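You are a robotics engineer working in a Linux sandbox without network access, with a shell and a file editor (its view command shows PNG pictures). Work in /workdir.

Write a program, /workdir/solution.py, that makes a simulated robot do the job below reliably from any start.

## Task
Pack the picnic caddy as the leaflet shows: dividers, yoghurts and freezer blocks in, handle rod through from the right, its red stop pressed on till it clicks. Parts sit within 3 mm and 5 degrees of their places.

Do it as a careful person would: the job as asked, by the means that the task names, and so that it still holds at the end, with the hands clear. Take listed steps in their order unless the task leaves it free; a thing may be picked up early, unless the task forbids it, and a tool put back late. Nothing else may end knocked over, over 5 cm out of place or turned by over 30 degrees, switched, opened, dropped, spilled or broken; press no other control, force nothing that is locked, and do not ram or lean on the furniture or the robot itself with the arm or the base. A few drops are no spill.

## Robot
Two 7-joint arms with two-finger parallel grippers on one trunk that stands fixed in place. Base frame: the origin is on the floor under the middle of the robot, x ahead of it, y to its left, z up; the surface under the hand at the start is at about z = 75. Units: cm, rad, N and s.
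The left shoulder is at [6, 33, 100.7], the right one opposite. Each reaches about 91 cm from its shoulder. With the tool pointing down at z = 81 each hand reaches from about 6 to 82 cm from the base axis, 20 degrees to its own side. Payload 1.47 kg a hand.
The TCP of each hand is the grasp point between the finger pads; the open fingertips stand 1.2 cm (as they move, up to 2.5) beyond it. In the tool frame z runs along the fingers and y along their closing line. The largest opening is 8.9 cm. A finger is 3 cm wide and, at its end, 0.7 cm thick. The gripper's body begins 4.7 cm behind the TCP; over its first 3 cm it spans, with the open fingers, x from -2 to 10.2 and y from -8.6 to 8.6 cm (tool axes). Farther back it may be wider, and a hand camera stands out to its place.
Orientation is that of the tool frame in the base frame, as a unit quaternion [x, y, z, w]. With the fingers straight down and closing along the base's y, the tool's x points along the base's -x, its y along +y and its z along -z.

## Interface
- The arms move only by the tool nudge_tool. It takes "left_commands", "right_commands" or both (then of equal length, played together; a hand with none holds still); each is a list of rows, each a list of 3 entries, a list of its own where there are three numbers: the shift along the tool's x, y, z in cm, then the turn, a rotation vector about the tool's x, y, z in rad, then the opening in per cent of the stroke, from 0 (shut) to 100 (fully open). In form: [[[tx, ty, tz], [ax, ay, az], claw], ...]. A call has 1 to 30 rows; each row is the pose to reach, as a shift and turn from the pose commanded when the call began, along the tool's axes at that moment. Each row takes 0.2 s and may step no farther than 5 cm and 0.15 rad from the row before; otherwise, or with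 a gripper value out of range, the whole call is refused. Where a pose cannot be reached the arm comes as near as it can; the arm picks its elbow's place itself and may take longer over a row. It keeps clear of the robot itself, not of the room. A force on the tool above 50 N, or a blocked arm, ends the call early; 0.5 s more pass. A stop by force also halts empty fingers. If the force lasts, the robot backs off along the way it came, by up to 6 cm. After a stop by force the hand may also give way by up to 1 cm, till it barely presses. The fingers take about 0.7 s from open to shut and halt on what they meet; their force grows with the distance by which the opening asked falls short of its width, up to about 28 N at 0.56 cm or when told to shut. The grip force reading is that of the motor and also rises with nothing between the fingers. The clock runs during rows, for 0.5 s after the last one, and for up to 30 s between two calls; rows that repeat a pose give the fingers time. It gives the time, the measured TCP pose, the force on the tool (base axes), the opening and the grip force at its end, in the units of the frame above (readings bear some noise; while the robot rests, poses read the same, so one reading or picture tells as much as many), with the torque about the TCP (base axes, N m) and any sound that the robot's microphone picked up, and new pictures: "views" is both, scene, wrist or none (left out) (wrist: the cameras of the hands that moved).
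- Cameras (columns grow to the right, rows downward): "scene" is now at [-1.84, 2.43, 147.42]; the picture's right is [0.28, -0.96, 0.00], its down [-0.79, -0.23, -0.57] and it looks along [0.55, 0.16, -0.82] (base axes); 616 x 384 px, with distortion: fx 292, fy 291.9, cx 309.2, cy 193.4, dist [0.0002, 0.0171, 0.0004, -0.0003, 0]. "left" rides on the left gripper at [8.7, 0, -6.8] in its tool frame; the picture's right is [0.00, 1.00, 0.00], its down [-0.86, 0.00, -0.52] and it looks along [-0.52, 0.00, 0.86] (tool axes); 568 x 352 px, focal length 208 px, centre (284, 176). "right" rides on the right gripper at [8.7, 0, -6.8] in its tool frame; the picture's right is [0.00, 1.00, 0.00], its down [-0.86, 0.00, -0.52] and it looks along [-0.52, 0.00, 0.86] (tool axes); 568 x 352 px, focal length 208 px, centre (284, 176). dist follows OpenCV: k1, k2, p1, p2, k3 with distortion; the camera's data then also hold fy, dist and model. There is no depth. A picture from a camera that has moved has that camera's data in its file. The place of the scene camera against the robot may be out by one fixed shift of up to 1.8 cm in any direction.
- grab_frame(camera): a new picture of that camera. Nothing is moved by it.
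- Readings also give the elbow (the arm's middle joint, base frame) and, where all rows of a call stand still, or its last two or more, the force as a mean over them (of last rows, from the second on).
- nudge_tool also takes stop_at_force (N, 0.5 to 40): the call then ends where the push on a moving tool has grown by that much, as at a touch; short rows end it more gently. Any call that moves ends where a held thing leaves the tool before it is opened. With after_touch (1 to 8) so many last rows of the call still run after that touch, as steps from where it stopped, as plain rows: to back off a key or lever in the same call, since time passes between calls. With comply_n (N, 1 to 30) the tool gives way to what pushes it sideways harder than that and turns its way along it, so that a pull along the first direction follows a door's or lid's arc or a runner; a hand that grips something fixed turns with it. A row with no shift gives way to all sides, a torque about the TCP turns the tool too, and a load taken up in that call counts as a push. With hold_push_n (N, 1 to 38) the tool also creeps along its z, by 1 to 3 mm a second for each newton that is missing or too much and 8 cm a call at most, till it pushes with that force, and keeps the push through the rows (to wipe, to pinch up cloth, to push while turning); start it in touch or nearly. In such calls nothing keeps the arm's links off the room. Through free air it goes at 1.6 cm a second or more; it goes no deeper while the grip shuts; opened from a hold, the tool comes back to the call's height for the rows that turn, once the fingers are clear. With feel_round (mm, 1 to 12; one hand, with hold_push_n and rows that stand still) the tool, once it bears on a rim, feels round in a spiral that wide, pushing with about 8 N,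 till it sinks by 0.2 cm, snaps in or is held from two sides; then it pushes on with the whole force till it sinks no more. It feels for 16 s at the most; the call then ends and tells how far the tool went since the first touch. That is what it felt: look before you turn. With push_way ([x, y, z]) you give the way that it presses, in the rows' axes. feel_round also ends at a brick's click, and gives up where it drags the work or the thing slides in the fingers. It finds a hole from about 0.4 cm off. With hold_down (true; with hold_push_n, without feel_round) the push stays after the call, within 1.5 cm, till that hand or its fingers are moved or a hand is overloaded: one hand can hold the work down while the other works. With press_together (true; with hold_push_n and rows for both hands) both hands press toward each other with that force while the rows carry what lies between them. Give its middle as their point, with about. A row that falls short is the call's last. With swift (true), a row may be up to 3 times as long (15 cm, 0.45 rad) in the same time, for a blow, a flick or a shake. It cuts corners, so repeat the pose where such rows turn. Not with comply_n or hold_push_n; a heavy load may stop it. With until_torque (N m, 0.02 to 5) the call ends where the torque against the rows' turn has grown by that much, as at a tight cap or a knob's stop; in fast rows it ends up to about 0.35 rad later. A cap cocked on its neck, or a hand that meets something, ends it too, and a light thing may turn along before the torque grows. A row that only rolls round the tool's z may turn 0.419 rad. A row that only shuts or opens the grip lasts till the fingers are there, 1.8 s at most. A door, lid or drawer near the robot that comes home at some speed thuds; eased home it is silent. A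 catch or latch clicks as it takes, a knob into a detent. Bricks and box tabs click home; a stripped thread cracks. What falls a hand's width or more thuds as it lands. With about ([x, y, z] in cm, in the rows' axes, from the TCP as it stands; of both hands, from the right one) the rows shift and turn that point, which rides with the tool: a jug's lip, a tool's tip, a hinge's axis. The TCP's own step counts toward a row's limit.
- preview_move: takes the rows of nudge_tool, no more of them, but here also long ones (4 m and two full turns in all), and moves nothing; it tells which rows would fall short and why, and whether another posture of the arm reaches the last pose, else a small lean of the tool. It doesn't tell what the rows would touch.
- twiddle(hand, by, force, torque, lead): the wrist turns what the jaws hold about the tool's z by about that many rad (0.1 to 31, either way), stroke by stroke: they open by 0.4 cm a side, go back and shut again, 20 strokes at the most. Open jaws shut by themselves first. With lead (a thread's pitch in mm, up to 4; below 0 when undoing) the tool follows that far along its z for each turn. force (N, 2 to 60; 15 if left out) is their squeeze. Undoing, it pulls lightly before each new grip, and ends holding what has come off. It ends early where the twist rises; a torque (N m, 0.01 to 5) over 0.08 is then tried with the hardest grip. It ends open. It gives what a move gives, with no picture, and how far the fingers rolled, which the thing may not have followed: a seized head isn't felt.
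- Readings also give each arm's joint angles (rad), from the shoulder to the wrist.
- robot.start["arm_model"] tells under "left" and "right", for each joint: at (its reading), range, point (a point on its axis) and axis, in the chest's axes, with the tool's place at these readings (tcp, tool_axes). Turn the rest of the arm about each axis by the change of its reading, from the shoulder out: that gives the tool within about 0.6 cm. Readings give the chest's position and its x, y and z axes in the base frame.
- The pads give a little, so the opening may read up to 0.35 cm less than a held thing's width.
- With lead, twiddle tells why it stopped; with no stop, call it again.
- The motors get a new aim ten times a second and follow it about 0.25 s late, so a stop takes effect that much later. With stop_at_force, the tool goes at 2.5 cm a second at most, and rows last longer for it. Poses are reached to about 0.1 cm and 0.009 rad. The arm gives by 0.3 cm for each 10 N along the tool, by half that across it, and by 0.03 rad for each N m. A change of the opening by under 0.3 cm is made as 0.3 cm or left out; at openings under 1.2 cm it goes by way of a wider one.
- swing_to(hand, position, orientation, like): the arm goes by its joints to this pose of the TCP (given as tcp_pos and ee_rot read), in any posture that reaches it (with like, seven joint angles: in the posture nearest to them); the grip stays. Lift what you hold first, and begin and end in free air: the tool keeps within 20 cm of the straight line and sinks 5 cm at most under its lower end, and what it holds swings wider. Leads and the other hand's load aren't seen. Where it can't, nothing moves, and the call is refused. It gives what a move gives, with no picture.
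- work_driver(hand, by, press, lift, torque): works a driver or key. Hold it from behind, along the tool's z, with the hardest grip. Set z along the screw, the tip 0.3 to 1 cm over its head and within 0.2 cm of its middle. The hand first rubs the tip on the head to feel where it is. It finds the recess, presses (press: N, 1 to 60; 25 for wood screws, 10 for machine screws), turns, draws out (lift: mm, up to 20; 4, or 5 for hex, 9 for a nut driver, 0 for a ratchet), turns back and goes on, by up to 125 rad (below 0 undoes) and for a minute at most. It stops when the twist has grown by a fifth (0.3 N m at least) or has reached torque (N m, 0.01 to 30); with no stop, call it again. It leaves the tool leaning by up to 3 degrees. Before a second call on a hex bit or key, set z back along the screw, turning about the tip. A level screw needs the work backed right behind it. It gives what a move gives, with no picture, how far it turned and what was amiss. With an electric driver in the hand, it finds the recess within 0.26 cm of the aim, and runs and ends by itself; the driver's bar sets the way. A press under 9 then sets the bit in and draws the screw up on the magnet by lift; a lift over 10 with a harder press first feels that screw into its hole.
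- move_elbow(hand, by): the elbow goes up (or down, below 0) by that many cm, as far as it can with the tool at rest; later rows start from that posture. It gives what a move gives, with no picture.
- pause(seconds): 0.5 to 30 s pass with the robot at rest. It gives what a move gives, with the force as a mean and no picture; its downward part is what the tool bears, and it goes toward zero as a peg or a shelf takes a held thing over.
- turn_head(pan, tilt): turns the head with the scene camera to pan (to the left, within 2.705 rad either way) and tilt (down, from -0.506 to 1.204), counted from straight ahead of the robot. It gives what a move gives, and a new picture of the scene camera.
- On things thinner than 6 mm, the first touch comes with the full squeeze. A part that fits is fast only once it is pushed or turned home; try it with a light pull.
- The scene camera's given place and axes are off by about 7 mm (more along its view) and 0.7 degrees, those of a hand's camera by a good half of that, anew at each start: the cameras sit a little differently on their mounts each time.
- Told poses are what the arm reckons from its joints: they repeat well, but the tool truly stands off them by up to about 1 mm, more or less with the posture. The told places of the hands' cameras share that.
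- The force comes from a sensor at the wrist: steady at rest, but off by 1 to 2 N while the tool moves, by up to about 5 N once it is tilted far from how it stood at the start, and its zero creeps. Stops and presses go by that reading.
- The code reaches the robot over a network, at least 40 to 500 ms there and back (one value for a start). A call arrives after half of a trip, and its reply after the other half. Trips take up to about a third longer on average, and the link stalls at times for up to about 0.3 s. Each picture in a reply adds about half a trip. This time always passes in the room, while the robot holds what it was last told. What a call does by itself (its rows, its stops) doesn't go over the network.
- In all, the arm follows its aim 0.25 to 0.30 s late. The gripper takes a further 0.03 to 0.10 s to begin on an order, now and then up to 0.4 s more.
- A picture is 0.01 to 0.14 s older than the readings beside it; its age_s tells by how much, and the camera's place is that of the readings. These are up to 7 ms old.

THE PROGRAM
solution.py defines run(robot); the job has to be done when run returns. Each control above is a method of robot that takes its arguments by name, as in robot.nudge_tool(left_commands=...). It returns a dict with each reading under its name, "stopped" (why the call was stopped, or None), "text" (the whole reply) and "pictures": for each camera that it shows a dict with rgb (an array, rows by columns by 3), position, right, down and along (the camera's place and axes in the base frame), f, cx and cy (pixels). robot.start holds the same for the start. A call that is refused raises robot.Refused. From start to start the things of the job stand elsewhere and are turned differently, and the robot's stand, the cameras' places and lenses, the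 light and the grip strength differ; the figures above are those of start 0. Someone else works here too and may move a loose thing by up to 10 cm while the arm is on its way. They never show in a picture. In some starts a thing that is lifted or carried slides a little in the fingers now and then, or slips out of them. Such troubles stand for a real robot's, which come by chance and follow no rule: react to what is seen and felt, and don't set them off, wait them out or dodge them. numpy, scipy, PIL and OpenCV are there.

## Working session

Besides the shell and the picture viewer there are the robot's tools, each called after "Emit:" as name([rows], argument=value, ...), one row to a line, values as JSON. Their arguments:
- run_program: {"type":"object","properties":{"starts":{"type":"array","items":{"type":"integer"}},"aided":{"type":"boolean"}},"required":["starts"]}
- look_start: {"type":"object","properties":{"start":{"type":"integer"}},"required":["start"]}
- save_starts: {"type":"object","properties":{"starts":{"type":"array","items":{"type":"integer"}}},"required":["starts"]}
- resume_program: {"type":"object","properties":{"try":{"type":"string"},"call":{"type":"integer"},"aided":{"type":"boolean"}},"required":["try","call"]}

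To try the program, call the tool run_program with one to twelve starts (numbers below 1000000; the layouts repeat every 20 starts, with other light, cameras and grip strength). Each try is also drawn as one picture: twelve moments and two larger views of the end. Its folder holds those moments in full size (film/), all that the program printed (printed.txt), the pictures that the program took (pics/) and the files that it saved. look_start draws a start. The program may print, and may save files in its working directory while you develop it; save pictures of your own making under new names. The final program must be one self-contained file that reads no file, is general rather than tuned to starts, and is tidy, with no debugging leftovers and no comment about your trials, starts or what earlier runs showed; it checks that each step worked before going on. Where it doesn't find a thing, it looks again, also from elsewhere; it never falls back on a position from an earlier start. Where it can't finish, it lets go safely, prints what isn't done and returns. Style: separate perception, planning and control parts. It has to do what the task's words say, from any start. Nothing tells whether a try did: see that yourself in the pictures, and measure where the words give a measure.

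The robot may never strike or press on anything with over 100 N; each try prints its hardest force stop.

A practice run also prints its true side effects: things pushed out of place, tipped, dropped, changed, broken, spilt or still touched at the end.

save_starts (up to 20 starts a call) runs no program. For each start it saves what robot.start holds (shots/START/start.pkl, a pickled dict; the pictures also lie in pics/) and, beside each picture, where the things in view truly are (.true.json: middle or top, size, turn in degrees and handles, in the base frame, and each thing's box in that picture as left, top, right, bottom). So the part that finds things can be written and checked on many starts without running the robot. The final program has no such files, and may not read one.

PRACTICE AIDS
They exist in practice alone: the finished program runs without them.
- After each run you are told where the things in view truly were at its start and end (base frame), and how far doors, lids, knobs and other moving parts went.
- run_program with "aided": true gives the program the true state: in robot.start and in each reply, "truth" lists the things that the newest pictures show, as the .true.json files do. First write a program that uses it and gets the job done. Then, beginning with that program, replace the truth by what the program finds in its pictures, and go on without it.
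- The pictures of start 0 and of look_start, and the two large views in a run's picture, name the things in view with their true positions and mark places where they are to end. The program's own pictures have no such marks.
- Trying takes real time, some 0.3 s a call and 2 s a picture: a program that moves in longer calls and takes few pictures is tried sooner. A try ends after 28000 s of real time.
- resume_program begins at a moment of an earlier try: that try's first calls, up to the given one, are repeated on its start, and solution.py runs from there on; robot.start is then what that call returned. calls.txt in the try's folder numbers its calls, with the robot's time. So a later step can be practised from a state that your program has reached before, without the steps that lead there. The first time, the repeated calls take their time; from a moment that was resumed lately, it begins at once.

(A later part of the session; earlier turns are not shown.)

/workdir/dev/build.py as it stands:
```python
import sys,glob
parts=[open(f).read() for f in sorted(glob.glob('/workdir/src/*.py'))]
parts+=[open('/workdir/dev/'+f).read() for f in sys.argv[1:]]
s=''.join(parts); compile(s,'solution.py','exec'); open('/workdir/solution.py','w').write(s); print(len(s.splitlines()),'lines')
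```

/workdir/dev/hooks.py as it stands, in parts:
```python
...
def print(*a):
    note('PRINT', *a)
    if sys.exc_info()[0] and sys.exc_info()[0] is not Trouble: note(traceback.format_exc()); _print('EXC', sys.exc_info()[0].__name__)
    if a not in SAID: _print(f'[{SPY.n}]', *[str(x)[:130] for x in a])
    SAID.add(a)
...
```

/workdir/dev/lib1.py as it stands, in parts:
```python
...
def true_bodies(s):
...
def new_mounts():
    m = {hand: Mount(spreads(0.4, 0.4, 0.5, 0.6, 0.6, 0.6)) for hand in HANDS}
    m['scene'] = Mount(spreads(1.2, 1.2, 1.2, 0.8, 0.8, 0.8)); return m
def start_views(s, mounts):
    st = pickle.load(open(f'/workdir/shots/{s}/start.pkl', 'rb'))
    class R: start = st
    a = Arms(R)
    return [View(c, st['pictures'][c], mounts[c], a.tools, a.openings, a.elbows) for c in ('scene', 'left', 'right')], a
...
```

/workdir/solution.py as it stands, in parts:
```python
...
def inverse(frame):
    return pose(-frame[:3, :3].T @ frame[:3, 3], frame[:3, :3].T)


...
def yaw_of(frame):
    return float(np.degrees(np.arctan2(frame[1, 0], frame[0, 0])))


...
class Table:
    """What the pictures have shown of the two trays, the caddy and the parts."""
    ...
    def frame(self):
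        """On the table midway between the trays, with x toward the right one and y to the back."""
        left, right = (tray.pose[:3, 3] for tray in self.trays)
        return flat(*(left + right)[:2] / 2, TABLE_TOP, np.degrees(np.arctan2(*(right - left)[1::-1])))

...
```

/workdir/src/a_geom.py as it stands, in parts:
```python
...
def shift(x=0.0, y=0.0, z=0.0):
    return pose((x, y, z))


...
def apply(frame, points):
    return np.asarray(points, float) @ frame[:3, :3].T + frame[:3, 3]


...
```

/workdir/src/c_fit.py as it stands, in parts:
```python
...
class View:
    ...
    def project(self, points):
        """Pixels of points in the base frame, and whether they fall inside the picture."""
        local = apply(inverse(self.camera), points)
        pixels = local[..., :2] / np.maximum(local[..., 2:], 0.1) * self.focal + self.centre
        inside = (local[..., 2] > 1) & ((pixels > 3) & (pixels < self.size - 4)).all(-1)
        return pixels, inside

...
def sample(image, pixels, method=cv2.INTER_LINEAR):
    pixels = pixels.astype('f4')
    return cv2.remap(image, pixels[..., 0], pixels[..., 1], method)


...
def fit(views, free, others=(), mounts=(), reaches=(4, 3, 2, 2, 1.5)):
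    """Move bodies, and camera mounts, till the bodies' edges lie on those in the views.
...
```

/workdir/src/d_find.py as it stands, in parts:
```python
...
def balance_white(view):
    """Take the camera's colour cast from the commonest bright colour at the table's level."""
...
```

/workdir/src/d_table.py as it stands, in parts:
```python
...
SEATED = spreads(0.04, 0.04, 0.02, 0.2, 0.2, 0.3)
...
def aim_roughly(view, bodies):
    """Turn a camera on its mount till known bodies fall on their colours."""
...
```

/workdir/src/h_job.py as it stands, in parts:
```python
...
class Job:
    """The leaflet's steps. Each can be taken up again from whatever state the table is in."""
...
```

View /workdir/m0.png

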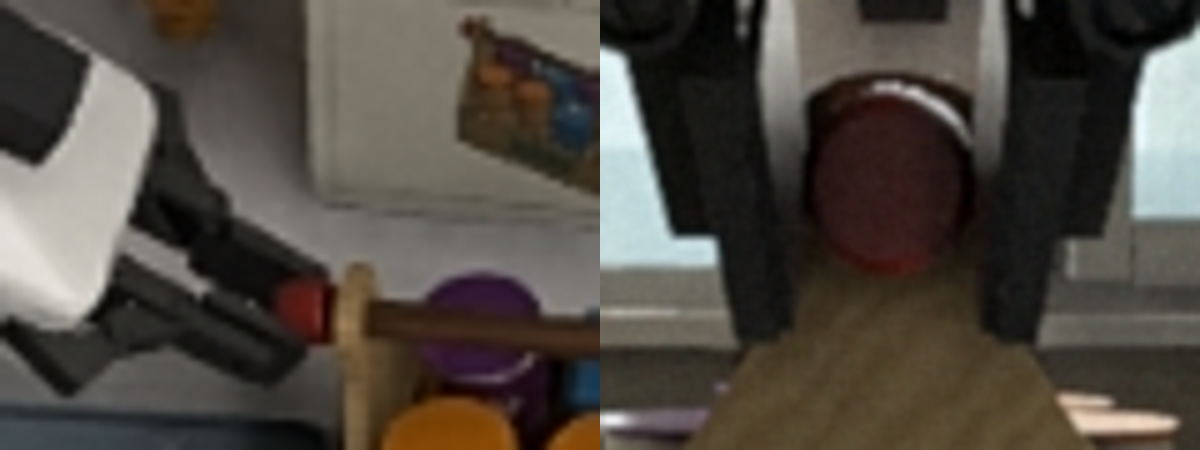

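```bash
cd /workdir; sed -n 140,262p src/d_table.py; cat src/d_find.py
```

```text
            raise Trouble('the two trays were not found')
        self.trays = [Body('tray', pose(frame[:3, 3], frame @ turn(Z, 180 * (frame[1, 0] > 0))))
                      for frame in sorted(frames, key=lambda frame: -frame[1, 3])]
        self.caddy = Body('caddy', self.spot_caddy(views))

    def spot_caddy(self, views):
        others = [part for part in self.parts if part.carrier is not self.caddy]
        found = candidates(Evidence('caddy', views, others), self.area(0, 8, 17), 1)
        if not found:
            raise Trouble('the caddy was not found')
        return found[0][1]

    def calibrate(self, views, scene):
        """From views all round: find everything, and with it how each camera sits on its mount."""
        mounts = [self.mounts[hand] for hand in HANDS]
        self.parts = []
        self.sketch(views + [scene])
        fit(views, {body: RESTING for body in self.bodies}, [], mounts, (12, 8, 6, 4, 3, 2))
        for _ in range(2):
            self.add_missing(views)
            fit(views, {body: RESTING if stands(body.pose) else PROPPED for body in [self.caddy, *self.parts]},
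                self.trays, mounts, (4, 3, 2, 1.5))
        if self.caddy.support < LEAST_SUPPORT:
            raise Trouble('the caddy was not seen clearly')
        aim_roughly(scene, self.bodies)
        fit([scene], {body: SEATED for body in self.bodies}, [], [scene.mount], (5, 4, 3, 2, 2))
        self.read_label(views + [scene])
        self.known = True

    def read_label(self, views):
        """Tell the empty caddy's front from its back."""
        self.caddy.pose = max((self.caddy.pose, self.caddy.pose @ turn(Z, 180)),
                              key=lambda frame: label_score(views, frame, self.bodies))

    def add_packed(self, views):
        """Find missing parts that are in their places in the caddy."""
        for kind, place in DIVIDERS + ITEMS:
            if kind in self.missing() and not self.seated(kind, place, 4):
                part = best_fit(kind, self.caddy.pose @ place, views, self.bodies, RESTING)
                there = misfit(kind, inverse(self.caddy.pose) @ part.pose, place) < 4
                if there and part.shown and part.support > CLEAR_SUPPORT and near_by(views, part):
                    self.parts.append(part)
                    self.rest(part, self.squared(part))

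    def add_missing(self, views, fallen=False):
        """Find parts that are missing: those that rest in the usual way, and if asked those that have fallen."""
        corners = apply(self.caddy.pose, self.caddy.shape.skeleton)[:, :2]
        floors = [(self.area(37, TABLE_FRONT, 19), TABLE_TOP)]
        floors += [((corners.min(0), corners.max(0)), TABLE_TOP + level) for level in (5.1, 10.1)]
        for kind in self.missing():
            count = COUNTS[kind] - len(self.of_kind(kind))
            for part in find(kind, views, self.area(37, TABLE_FRONT, 17), self.bodies, count, floors * fallen,
                             lambda body: near_by(views, body) and self.bears(body)):
                self.parts.append(part)
                self.rest(part, self.squared(part))

    def bears(self, body):
        """Whether a body would be on the table or on something else, rather than in the air."""
        points = apply(body.pose, body.shape.skeleton)
        gaps = [other.shape.depth(apply(inverse(other.at()), points)).min() for other in self.obstacles()]
        over_the_table = (inverse(self.frame) @ body.pose)[1, 3] > -TABLE_FRONT
        return over_the_table and min(points[:, 2].min() - TABLE_TOP, *gaps) < 0.9

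    def squared(self, part):
        """A part's pose with a set spin: for a standing yoghurt or block nearest to the trays', for the rod x down."""
        if part.kind == 'rod':
            return spun(part.pose, -Z)
        if part.kind not in dict(ITEMS) or not stands(part.pose):
            return part.pose
        off = yaw_of(part.pose) - yaw_of(self.trays[1].pose)
        return part.pose @ turn(Z, wrap(off, 90) - off if part.kind == 'freezer block' else -off)

    def confirm(self, views, *bodies):
        """Follow bodies that are about where they were thought to be; gives those that aren't.

        One that seems to have moved has to be seen more clearly.
        """
        free = {body: play(body) for body in bodies}
        if self.caddy in bodies:
            free = {**dict.fromkeys(self.packed(), SEATED), **free}
        before = {body: body.pose for body in free}
        fit(views, free, self.bodies, reaches=(4, 3, 2, 1.5))
        for body in bodies:
            boxed_in = body.carrier is self.caddy and body.kind != 'rod'
            enough = CLEAR_SUPPORT if boxed_in else AMPLE_SUPPORT
            if body.shown and body.support < enough and free[body] is not SEATED:
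                others = [other for other in self.bodies if other is not body]
                try_around(views, body, before[body], others, play(body), 0.1)
        astray = [body for body in bodies
                  if body.support < (CLEAR_SUPPORT if gap(before[body], body.pose)[0] > 1 else LEAST_SUPPORT)]
        for body in set(bodies) - set(astray):
            body.doubts = 0
        for body in free:
            if body in astray or free[body] is SEATED:
                body.pose = before[body]
        return astray

    def track(self, views, *bodies):
        astray = self.confirm(views, *bodies)
        for body in astray:
            body.doubts += 1
        if astray:
            raise Trouble(f'the {astray[0].kind} is not where it was')

    def review(self, views, from_above=False):
        """Check all that the views show: follow the caddy wherever it went, forget parts that are gone.

        Items in their compartments are judged only from above, unless they are in doubt.
        """
        if self.confirm(views, self.caddy) and self.caddy.shown:
            frame = self.spot_caddy(views)
            self.caddy.pose = min((frame, frame @ turn(Z, 180)), key=lambda option: gap(option, self.caddy.pose)[1])
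            self.confirm(views, self.caddy)
        for part in [part for part in self.parts if part.doubts and not part.carrier]:
            self.forget(part, None)
        settled = [] if from_above else [self.seated(kind, place, 4) for kind, place in ITEMS]
        resting = [part for part in self.parts if not holder(part) and near_by(views, part)
                   and (part.doubts or play(part) is RESTING and part not in settled)]
        for part in self.confirm(views, *resting):
            if part.shown:
                self.forget(part, None)


# ======================================================================================
# Perception: finding things by their colour and shape
# ======================================================================================

YAW_STEPS = {'tray': 3, 'caddy': 5, 'short divider': 6, 'long divider': 3, 'rod': 2.5}
ON_A_TRAY = ('freezer block', 'grape yoghurt', 'orange yoghurt', 'short divider')
UPSIDE_DOWN = turn(X, 180)
RESTING = spreads(0.6, 0.6, 0.04, 0.2, 0.2, 4)
PROPPED = spreads(0.6, 0.6, 0.6, 4, 4, 4)
LIKELY, PLAIN = 1.25, 1.9


def pixel_grid(view):
    return np.stack(np.meshgrid(*map(np.arange, view.size)), -1)


def balance_white(view):
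    """Take the camera's colour cast from the commonest bright colour at the table's level."""
    spots = view.on_level(pixel_grid(view)[::3, ::3], TABLE_TOP)
    colours = view.rgb[::3, ::3][(np.abs(spots[..., :2] - [42, 15]) < [20, 50]).all(-1)].astype('f4') + 1
    if len(colours) < 200:
        return
    colours = colours[colours.sum(1) >= np.quantile(colours.sum(1), 0.4)]
    casts, clipped = np.log((colours + 12) / (colours[:, 1:2] + 12)), colours.max(1) > 250
    seeds = casts[::1 + len(casts) // 150]
    distances = np.linalg.norm(seeds[:, None] - casts, axis=2)
    votes = np.exp(-0.5 * (distances / 0.025) ** 2) @ (colours.mean(1) ** 2 * np.where(clipped, 0.2, 1))
    white = np.argmax(votes * np.exp(-0.5 * (np.linalg.norm(seeds, axis=1) / 0.28) ** 2))
    colours = colours[(distances[white] < 0.08) & ~clipped]
    if len(colours) > 30:
        view.mount.gains = np.median(colours.mean(1, keepdims=True) / colours, axis=0)


def free_range(view, kind, known):
    """For each pixel, how far it sees before a known body; 0 on the arms, and on bodies with the kind's colour."""
    ranges, eye = np.full(view.rgb.shape[:2], 500, 'f4'), view.camera[:3, 3]
    things = [(*arm, True) for arm in view.arms]
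    things += [(body.shape, body.at(view.tools), body.kind == kind) for body in known if body.kind != 'tray']
    for solids, frame, masked in things:
        own = np.full_like(ranges, 500)
        pieces = [apply(frame, corners) for corners in solids.corners]
        for reach, points in sorted(((np.linalg.norm(p - eye, axis=1).max(), p) for p in pieces), key=lambda p: -p[0]):
            if (apply(inverse(view.camera), points)[:, 2] > 0.5).all():
                cv2.fillConvexPoly(own, cv2.convexHull(view.project(points)[0].round().astype(np.int32)), reach)
        covered = own < 500
        if masked or view.likeness(kind)[covered].sum() > 0.12 * covered.sum():
            own[covered] = 0
        ranges = np.minimum(ranges, own)
    for cover in ON_A_TRAY if kind == 'tray' else ():
        ranges[view.likeness(cover) > 0.5] = 0
    return cv2.erode(ranges, np.ones((3, 3)))


class Evidence:
    """How much the views speak for a kind of thing at points in space; 0.2 where they don't see."""

    def __init__(self, kind, views, known):
        self.kind = kind
        self.layers = [(view, np.dstack([view.likeness(kind), free_range(view, kind, known)])) for view in views]

    def __call__(self, points):
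        like, seen = 0.005, 0.025
        for view, image in self.layers:
            pixels, inside = view.project(points)
            colour, free = np.moveaxis(sample(image, pixels, cv2.INTER_NEAREST), -1, 0)
            distance = np.linalg.norm(points - view.camera[:3, 3], axis=-1)
            weight = inside * (distance < free) * (30 / distance) ** 2
            like, seen = like + weight * colour, seen + weight
        return like / seen

    def score(self, frame):
        points, weights = probes(SHAPES[self.kind], frame)
        return float(self(points[None])[0] @ weights)


def attitudes(kind, fallen):
    """The ways, up to a half turn, in which a kind of thing stands or lies."""
    if kind == 'rod' or fallen:
        tipped = turn(X if 'divider' in kind else Y, 90)
        return [turn(Z, yaw) @ tipped for yaw in np.arange(0, 180, YAW_STEPS.get(kind, 12))]
    if kind == 'freezer block':
        return [turn(Z, yaw) for yaw in range(0, 90, 10)]
    return [turn(Z, yaw) for yaw in np.arange(0, 180, YAW_STEPS.get(kind, 180))]


@lru_cache(None)
def filling(shape, count):
    """Points inside a shape. They crowd toward its ends, which alone tell where it lies along its length."""
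    points = shape.low + (shape.high - shape.low) * np.random.default_rng(0).beta(0.6, 0.6, (8000, 3))
    return points[shape.depth(points) < 0][:count]


def probes(shape, frame, cell=0.4):
    """Points inside a shape at a pose and just beside it, with the weights that make a score of their colour."""
    inside = filling(shape, round(400 * cell ** 1.5 + 50))
    beside, random = inside.copy(), np.random.default_rng(0)
    axes = np.argsort(np.abs(frame[2, :3]))
    for index, point in enumerate(beside):
        axis, side = axes[index % 2], index % 4 // 2 * 2 - 1
        point[axis] = side * (shape.high[axis] + random.uniform(1, 3.5) * cell)
    return apply(frame, np.vstack([inside, beside])), np.repeat([1, -0.7], len(inside)) / len(inside)


def at_rest(shape, attitude):
    """The pose in which a shape that is turned so rests on the level 0."""
    return moved(attitude, -apply(attitude, np.vstack(shape.corners))[:, 2].min() * Z)


def candidates(evidence, area, count, fallen=False, floor=TABLE_TOP):
    """The likeliest poses, with their scores, at rest on a floor within an area that is given by its corners."""
    kind = evidence.kind
    shape, cell = SHAPES[kind], 0.8 if kind in ('tray', 'caddy') else 0.4
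    rim = int(np.linalg.norm(np.maximum(-shape.low, shape.high)[:2 if kind == 'tray' else 3]) / cell) + 8
    xs, ys = (np.arange(low - rim * cell, high + rim * cell, cell) for low, high in zip(*area))
    grid = np.stack(np.meshgrid(xs, ys, [floor], indexing='ij'), -1)[:, :, 0]

    @lru_cache(None)
    def level(height):
        return evidence(grid + (TRAY_FLOOR + height * cell) * Z)

    def score_map(frame):
        points, weights = probes(shape, frame, cell)
        return sum(weight * level(k)[rim + i:len(xs) - rim + i, rim + j:len(ys) - rim + j]
                   for (i, j, k), weight in zip(np.round(points / cell).astype(int), weights))

    frames = [at_rest(shape, attitude) for attitude in attitudes(kind, fallen)]
    scores = np.array([score_map(frame) for frame in frames])
    best = scores.max(0)
    peaks = np.argwhere((best >= cv2.dilate(best, np.ones((7, 7)))) & (best > max(0.15, 0.4 * best.max())))
    peaks = sorted(peaks, key=lambda peak: -best[tuple(peak)])[:count]
    return [(float(best[i, j]), moved(frames[scores[:, i, j].argmax()], grid[rim + i, rim + j])) for i, j in peaks]


def leaning(evidence, frame):
    """The score and the pose, near a given one and at any slant, that has a shape most in its colour."""
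    random, points = np.random.default_rng(0), filling(SHAPES[evidence.kind], 120) @ frame[:3, :3].T
    mean, spread = np.zeros(6), np.diag(spreads(1.2, 1.2, 1.5, 20, 20, 12) ** 2)
    for _ in range(20):
        draws = random.multivariate_normal(mean, spread, 200)
        placed = points @ Rotation.from_rotvec(-draws[:, 3:]).as_matrix() + (frame[:3, 3] + draws[:, :3])[:, None]
        scores = (evidence(placed) * (placed[..., 2] > TABLE_TOP)).mean(1) - 0.03 * (draws[:, 3:] ** 2).sum(1)
        best = draws[np.argsort(-scores)[:30]]
        mean, spread = best.mean(0), 0.6 * np.cov(best.T) + 0.4 * spread
    return float(scores.max()), pose(frame[:3, 3] + mean[:3], rotation(mean[3:]) @ frame[:3, :3])


def floor_under(frame, known):
    """The height of the tray or the table under a pose."""
    on_tray = any((np.abs(apply(inverse(body.pose), frame[:3, 3])) < body.shape.high)[:2].all()
                  for body in known if body.kind == 'tray')
    return TABLE_TOP + TRAY_FLOOR * on_tray


def overlap(body, others):
    """Whether a body takes up room that one of the others has."""
    points = apply(body.at(), filling(body.shape, 150))
    return any(np.mean(other.shape.depth(apply(inverse(other.at()), points)) < 0) > 0.06
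               for other in others if other.kind != 'tray' and not holder(other))


def variants(kind, frame):
    """Poses that the colour alone hardly tells from a given one."""
    frames = [frame]
    if kind == 'freezer block':
        frames += [frame @ turn(Z, 30), frame @ turn(Z, -30)]
    if kind == 'rod':
        frames += [moved(frame, ROD_CRADLE * Z)]
    if kind in ('rod', 'stop') or frame[2, 2] < 0.7:
        frames += [frame @ UPSIDE_DOWN for frame in frames]
    return frames


def best_fit(kind, frame, views, known, spread):
    """The body that fits the views best, of those at about a pose."""
    bodies = [Body(kind, variant) for variant in variants(kind, frame)]
    near = sorted(views, key=lambda view: -fame(view, bodies[0]))[:4]
    for body in bodies:
        fit(near, {body: spread}, known, reaches=(8, 5, 3, 2))
        if 0.4 < body.support < AMPLE_SUPPORT and ('divider' in kind or not stands(body.origin)):
            try_around(near, body, body.origin if spread is PROPPED else body.pose, known, spread, 0.0)
        if not stands(body.pose):
            fit(near, {body: PROPPED}, known)
            lowest = min(apply(body.pose, body.shape.skeleton), key=lambda point: point[2])
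            sunk = floor_under(pose(lowest), known) - lowest[2]
            if sunk > 0.2:
                body.pose = moved(body.pose, sunk * Z)
                fit(near, {body: RESTING}, known)
    return max(bodies, key=merit)


def choose(evidence, bodies, known, count, least):
    """The best of some fitted bodies that are clear of each other, and are seen at least so clearly."""
    totals = [merit(body) + evidence.score(body.pose) for body in bodies]
    found = []
    for index in np.argsort(totals)[::-1]:
        if totals[index] > least and len(found) < count and not overlap(bodies[index], known + found):
            found.append(bodies[index])
    return found


def grounded(frame, known):
    """A pose that was found at the table's level, raised onto the tray if it lies over one."""
    return moved(frame, (floor_under(frame, known) - TABLE_TOP) * Z)


def find(kind, views, area, known, count, floors, credible):
    """Up to count further credible bodies of a kind that rest in the usual way within an area.

    Unless those are plain to see, bodies that lie or lean anyhow on the floors compete with them;
    floors pairs areas with their heights.
    """
    def fitted(frames, spread):
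        return [body for body in (best_fit(kind, frame, views, known, spread) for frame in frames) if credible(body)]

    evidence = Evidence(kind, views, known)
    bodies = fitted([grounded(frame, known) for _, frame in candidates(evidence, area, count + 3)], RESTING)
    if len(choose(evidence, bodies, known, count, PLAIN)) < count:
        seeds = [seed for (area, floor), fallen in product(floors, (False, True))
                 for seed in candidates(evidence, area, count + 1, fallen, floor)]
        frames = [grounded(frame, known) for frame in best_of(seeds, count + 3)]
        slanted = best_of([leaning(evidence, frame) for frame in frames], count + 1)
        bodies += fitted(frames[:count + 1] + slanted, PROPPED)
    return choose(evidence, bodies, known, count, LIKELY)


def best_of(scored, count):
    return [frame for _, frame in sorted(scored, key=lambda pair: -pair[0])[:count]]


def fame(view, body):
    """How large and how whole a view would show a body."""
    frame = body.at(view.tools)
    inside = view.project(apply(frame, body.shape.skeleton))[1]
    return inside.mean() / np.linalg.norm(frame[:3, 3] - view.camera[:3, 3])


def near_by(views, body):
    """Whether any of the views is near enough to judge a part."""
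    return max(fame(view, body) for view in views) > 1 / 48


def stands(frame):
    return abs(frame[2, 2]) > 0.97
```

```bash
cd /workdir; grep -n "^def \|^class \|    def " src/c_fit.py src/a_geom.py | cut -d: -f3- | tr '\n' ' '; echo; grep -n -A12 "^def merit\|^def hidden\|^def sample" src/c_fit.py src/a_geom.py | cut -d- -f3-; grep -l "DROP stop" runs/*/notes.txt; grep -h -A9 "DROP stop" runs/*/notes.txt | grep "rest stop\|plan stop\|DROP" | cut -c1-120; cat runs/050_start1014/pics/557_left.json | tr -d ' \n'; sed -n '/^class View/,/def project/p' src/c_fit.py
```

```text
class Mount:     def __init__(self, spread): class View:     def __init__(self, name, picture, mount, tools, openings, elbows):     def camera(self):     def project(self, points):     def rays(self, pixels):     def likeness(self, kind):     def on_level(self, pixels, height): class Body:     def __init__(self, kind, frame, carrier=None):     def at(self, tools=None):     def stiffness(self, spread): def sample(image, pixels, method=cv2.INTER_LINEAR): def holder(body): def hidden(view, points, others, margin=0.08): class Trace:     def __init__(self, view, body, others):     def place(self):     def measure(self, reach):     def linearise(self): def spreads(x, y, z, about_x, about_y, about_z): def fit(views, free, others=(), mounts=(), reaches=(4, 3, 2, 2, 1.5)): def runs_lengthwise(shape, tangents): def tint(traces): def support(traces): def merit(body): def edge_maps(view, blur): def scan(views, body, others, count=3): def apparent_shift(views, body, frame): def try_around(views, body, origin, others, spread, margin): class Trouble(Exception): def unit(v): def rotation(vector): def rotvec(matrix): def pose(position=(0, 0, 0), matrix=np.eye(3)): def shift(x=0.0, y=0.0, z=0.0): def turn(axis, degrees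): def flat(x, y, z, yaw): def inverse(frame): def apply(frame, points): def adjoint(frame): def moved(frame, offset): def spun(frame, toward): def yaw_of(frame): def wrap(angle, period=360.0): def angle_between(a, b): def gap(a, b): def box(xs, ys, zs): def ring(radius, z, count): def blunt_box(xs, ys, zs, chamfer): class Solids:     def __init__(self, corners):     def depth(self, points):     def may_block(self, eye, points):     def blocks(self, eye, points, margin=0.08): class Shape(Solids):     def __init__(self, corners, spacing=0.4, rims=(), profile=None):     def _sharp_edges(self):     def edges(self, eye): def turned_shape(profile, rims, spacing): 
src/c_fit.py:111:def sample(image, pixels, method=cv2.INTER_LINEAR):
    pixels = pixels.astype('f4')
    return cv2.remap(image, pixels[..., 0], pixels[..., 1], method)


def holder(body):
    """The hand that carries a body, if any."""
    return holder(body.carrier) if isinstance(body.carrier, Body) else body.carrier


src/c_fit.py:121:def hidden(view, points, others, margin=0.08):
    """Which points in the base frame lie behind an arm or one of the bodies."""
    result = np.zeros(len(points), bool)
    eye = view.camera[:3, 3]
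    for solids, frame in view.arms + [(body.shape, body.at(view.tools)) for body in others]:
        back = inverse(frame)
        local_eye, local = apply(back, eye), apply(back, points)
        near = ~result & solids.may_block(local_eye, local)
        if near.any():
            result[near] = solids.blocks(local_eye, local[near], margin)
    return result



src/c_fit.py:275:def merit(body):
    """How well a fitted body's outline and colour agree with the views; standing on its head is less likely."""
    return body.support + 0.5 * body.tint - 0.05 * (body.pose[2, 2] < -0.9 and not holder(body))


def edge_maps(view, blur):
    """For each of eight directions, how distinct an edge across it lies within so many pixels."""
    colours = cv2.GaussianBlur(view.colours, (0, 0), 0.8)
    across, down = (cv2.Sobel(colours, -1, dx, 1 - dx, scale=0.125) for dx in (1, 0))
    whole = (across ** 2 + down ** 2).sum(2) + 1e-6
    maps = []
    for c, s, _ in ring(1, 0, 16)[:8]:
        share = ((c * across + s * down) ** 2).sum(2)
runs/026_start59/notes.txt
150 325 DROP stop 3.9 17
168 354   rest stop  [43.06 32.4  76.29] [-0. -0.  1.] 0.81
{"position":[38.91,28.77,105.7],"right":[0.9322,0.3622,0.0032],"down":[0.3086,-0.7991,0.516],"along":[0.1894,-0.48,-0.8565],"f":208.4,"cx":284.0,"cy":176.0,"age_s":0.03}class View:
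    """One picture, with the camera's pose and the state of both hands."""

    def __init__(self, name, picture, mount, tools, openings, elbows):
        self.name, self.mount, self.tools = name, mount, tools
        self.rgb = np.asarray(picture['rgb'])
        axes = np.array([picture[key] for key in ('right', 'down', 'along')], float).T
        self.told = pose(picture['position'], Rotation.from_matrix(axes).as_matrix())
        self.focal = np.array([picture['f'], picture.get('fy', picture['f'])], float)
        self.centre = np.array([picture['cx'], picture['cy']], float) - 0.5
        if picture.get('dist') is not None:
            lens = np.array([[self.focal[0], 0, self.centre[0]], [0, self.focal[1], self.centre[1]], [0, 0, 1]])
            self.rgb = cv2.undistort(self.rgb, lens, np.array(picture['dist'], float))
        self.size = np.array(self.rgb.shape[1::-1])
        self.colours = self.rgb.astype('f4') @ OPPONENT.T
        self.wobble, self.likenesses = np.eye(4), {}
        self.arms = [(arm_solids(tools[hand], openings[hand], elbows[hand], hand != name), tools[hand])
                     for hand in HANDS]

    @property
    def camera(self):
        return self.told @ self.mount.error @ self.wobble

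    def project(self, points):
```

```bash
cd /workdir; grep -H "not where it was" runs/0[2-5]*/printed.txt | while read l; do d=${l%%/printed*}; grep -q "emulated" $d/solution.py || echo "$l"; done | sed 's/runs.//; s/.printed.txt//; s/_start/:/; s/ is not where it was//' | tr '\n' '|'; echo; python - <<'E'
exec(open('/workdir/dev/lib1.py').read())
for s in range(20):
    B=true_bodies(s); T=Table(); T.trays=B[:2]; c=[b for b in B if b.kind=='caddy'][0]
    print(s,T.frame[:2,3].round(1),round(yaw_of(T.frame)),'gap',round(T.half_gap,1),(inverse(T.frame)@c.pose)[:2,3].round(1),end=' | ')
E
```

```text
020:27:[109] put in the short divider: the short divider|027:103:[163] put in the short divider: the short divider|027:106:[373] press the stop on: the stop|028:122:[279] put in the orange yoghurt: the orange yoghurt|028:124:[406] put in the orange yoghurt: the orange yoghurt|038:266:[69] put in the short divider: the caddy|038:272:[342] thread the rod: the rod|039:272:[5] thread the rod: the rod|040:272:[5] thread the rod: the rod|042:1008:turn the label to the front: the caddy|042:1011:press the stop on: the stop|047:2001:[4] put in the short divider: the long divider|049:2005:[353] press the stop on: the stop|050:1012:turn the label to the front: the caddy|050:1016:turn the label to the front: the caddy|050:1019:turn the label to the front: the caddy|051:1016:[30] turn the label to the front: the caddy|
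0 [39.1 19.2] -91 gap 16.9 [1.1 6.4] | 1 [38.8 19.3] -91 gap 15.4 [-1.4  7.6] | 2 [53.4  9.5] -90 gap 17.1 [-0.3  7.2] | 3 [43.7 17.8] -90 gap 16.4 [-0.7  8.9] | 4 [54.1 23.4] -89 gap 18.4 [6.6 4.7] | 5 [38.4  0.1] -90 gap 15.5 [ 0.  10.6] | 6 [43.  -0.4] -90 gap 16.5 [-1.4 12.7] | 7 [49.1 10.6] -90 gap 15.3 [-0.4 10.5] | 8 [39.   9.5] -91 gap 16.5 [-1.7  6.2] | 9 [43.9 19.7] -89 gap 15.1 [-0.   9.9] | 10 [43.2  1. ] -90 gap 17.6 [0.6 6.4] | 11 [43.1 23.2] -90 gap 18.3 [-3.4  8.5] | 12 [43.4  6.6] -91 gap 17.0 [-1.9 11.6] | 13 [43.5  5.5] -90 gap 15.7 [0.4 9.5] | 14 [33.1  6.7] -90 gap 15.6 [-0.4  6.7] | 15 [54.2 11.6] -89 gap 16.6 [1.1 5.2] | 16 [32.9 15.3] -90 gap 16.4 [-0.  8.] | 17 [38.3  6.3] -88 gap 15.8 [0.5 9.9] | 18 [48.3 16.5] -91 gap 16.9 [1.3 7.5] | 19 [42.7  5. ] -90 gap 18.4 [-0.1  6.8] | 
```

```bash
cd /workdir; cat > dev/t_far.py <<'E'

square_place = lambda table: table.frame @ shift(0, -1.5)
_steps = Job.steps
Job.steps = lambda s: _steps(s)[:2]
E
python dev/build.py hooks.py t_far.py
```

```text
2681 lines
```

Emit:
run_program(starts=[2017], aided=true)

```text
start 2017: the program ran to its end; ended at 121 s after 42 calls; force stops 0; side effects: none; picture: runs/053_start2017/film.png
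truly, at the start (base frame, cm): wooden picnic caddy middle [48.2, 6.0, 82.8], turned -76.0 degrees; short divider middle [40.4, 44.5, 77.8], turned -89.0 degrees; short divider middle [40.7, 29.7, 77.8], turned -89.0 degrees; short divider middle [35.4, 44.4, 77.8], turned -89.0 degrees; long divider middle [45.4, 37.2, 77.8], turned -89.0 degrees; handle rod middle [30.2, 36.9, 77.0], turned -73.0 degrees; sealed grape yoghurt middle [43.8, -13.2, 80.3], turned -90.0 degrees; sealed grape yoghurt middle [43.8, -20.8, 80.3], turned -90.0 degrees; sealed grape yoghurt middle [43.8, -28.4, 80.3], turned -90.0 degrees; blue freezer block middle [43.7, -36.0, 80.2], turned -90.0 degrees; sealed orange yoghurt middle [34.6, -13.1, 80.3], turned -90.0 degrees; sealed orange yoghurt middle [34.6, -20.7, 80.3], turned -90.0 degrees; sealed orange yoghurt middle [34.6, -28.3, 80.3], turned -90.0 degrees; blue freezer block middle [34.5, -35.9, 80.2], turned -90.0 degrees; red end stop middle [35.3, 29.6, 76.3], turned -89.0 degrees; left caddy tray middle [37.4, 37.0, 75.9], turned -89.0 degrees
truly, at the end (base frame, cm): wooden picnic caddy middle [36.8, 6.2, 82.8], turned -88.0 degrees; short divider middle [40.4, 44.5, 77.8], turned -89.0 degrees; short divider middle [40.7, 29.7, 77.8], turned -89.0 degrees; short divider middle [35.4, 44.4, 77.8], turned -89.0 degrees; long divider middle [45.4, 37.2, 77.8], turned -89.0 degrees; handle rod middle [30.2, 36.9, 77.0], turned -73.0 degrees; sealed grape yoghurt middle [43.8, -13.2, 80.3], turned -90.0 degrees; sealed grape yoghurt middle [43.8, -20.8, 80.3], turned -90.0 degrees; sealed grape yoghurt middle [43.8, -28.4, 80.3], turned -90.0 degrees; blue freezer block middle [43.7, -36.0, 80.2], turned -90.0 degrees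; sealed orange yoghurt middle [34.6, -13.1, 80.3], turned -90.0 degrees; sealed orange yoghurt middle [34.6, -20.7, 80.3], turned -90.0 degrees; sealed orange yoghurt middle [34.6, -28.3, 80.3], turned -90.0 degrees; blue freezer block middle [34.5, -35.9, 80.2], turned -90.0 degrees; red end stop middle [35.3, 29.6, 76.3], turned -89.0 degrees; left caddy tray middle [37.4, 37.0, 75.9], turned -89.0 degrees
[42] Not done: seat the short divider; seat the short divider; seat the short divider; seat the long divider; seat the freezer block; s
calls 42 clock 120
```

```bash
cd /workdir; export OMP_NUM_THREADS=1; cat > dev/k26.py <<'E'
# top view of the table in the table frame, from the scene camera, all layouts
exec(open('/workdir/dev/lib1.py').read())
tiles=[]
for s in range(20):
    m=new_mounts(); V,a=start_views(s,m); v=V[0]; B=true_bodies(s); T=Table(); T.trays=B[:2]
    balance_white(v); aim_roughly(v,B); fit([v],{b:SEATED for b in B},[],[v.mount],(5,4,3,2,2))
    xs,ys=np.arange(-48,48,.25),np.arange(34,-18,-.25)
    P=apply(T.frame,np.stack(np.meshgrid(xs,ys,[0]),-1)[:,:,0])
    im=sample(v.rgb,v.project(P)[0]).copy()
    for y,c in ((22,(255,0,0)),(-13,(0,255,0))): im[int((34-y)*4),::3]=c
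    for x in (-18,18): im[::4,int((x+48)*4)]=(0,0,255)
    cv2.putText(im,str(s),(2,200),0,.5,(255,255,0)); tiles.append(im)
cv2.imwrite('/workdir/m0.png',np.vstack([np.hstack(tiles[i:i+4]) for i in range(0,20,4)])[...,::-1])
E
python dev/k26.py
```

```text
(no output)
```

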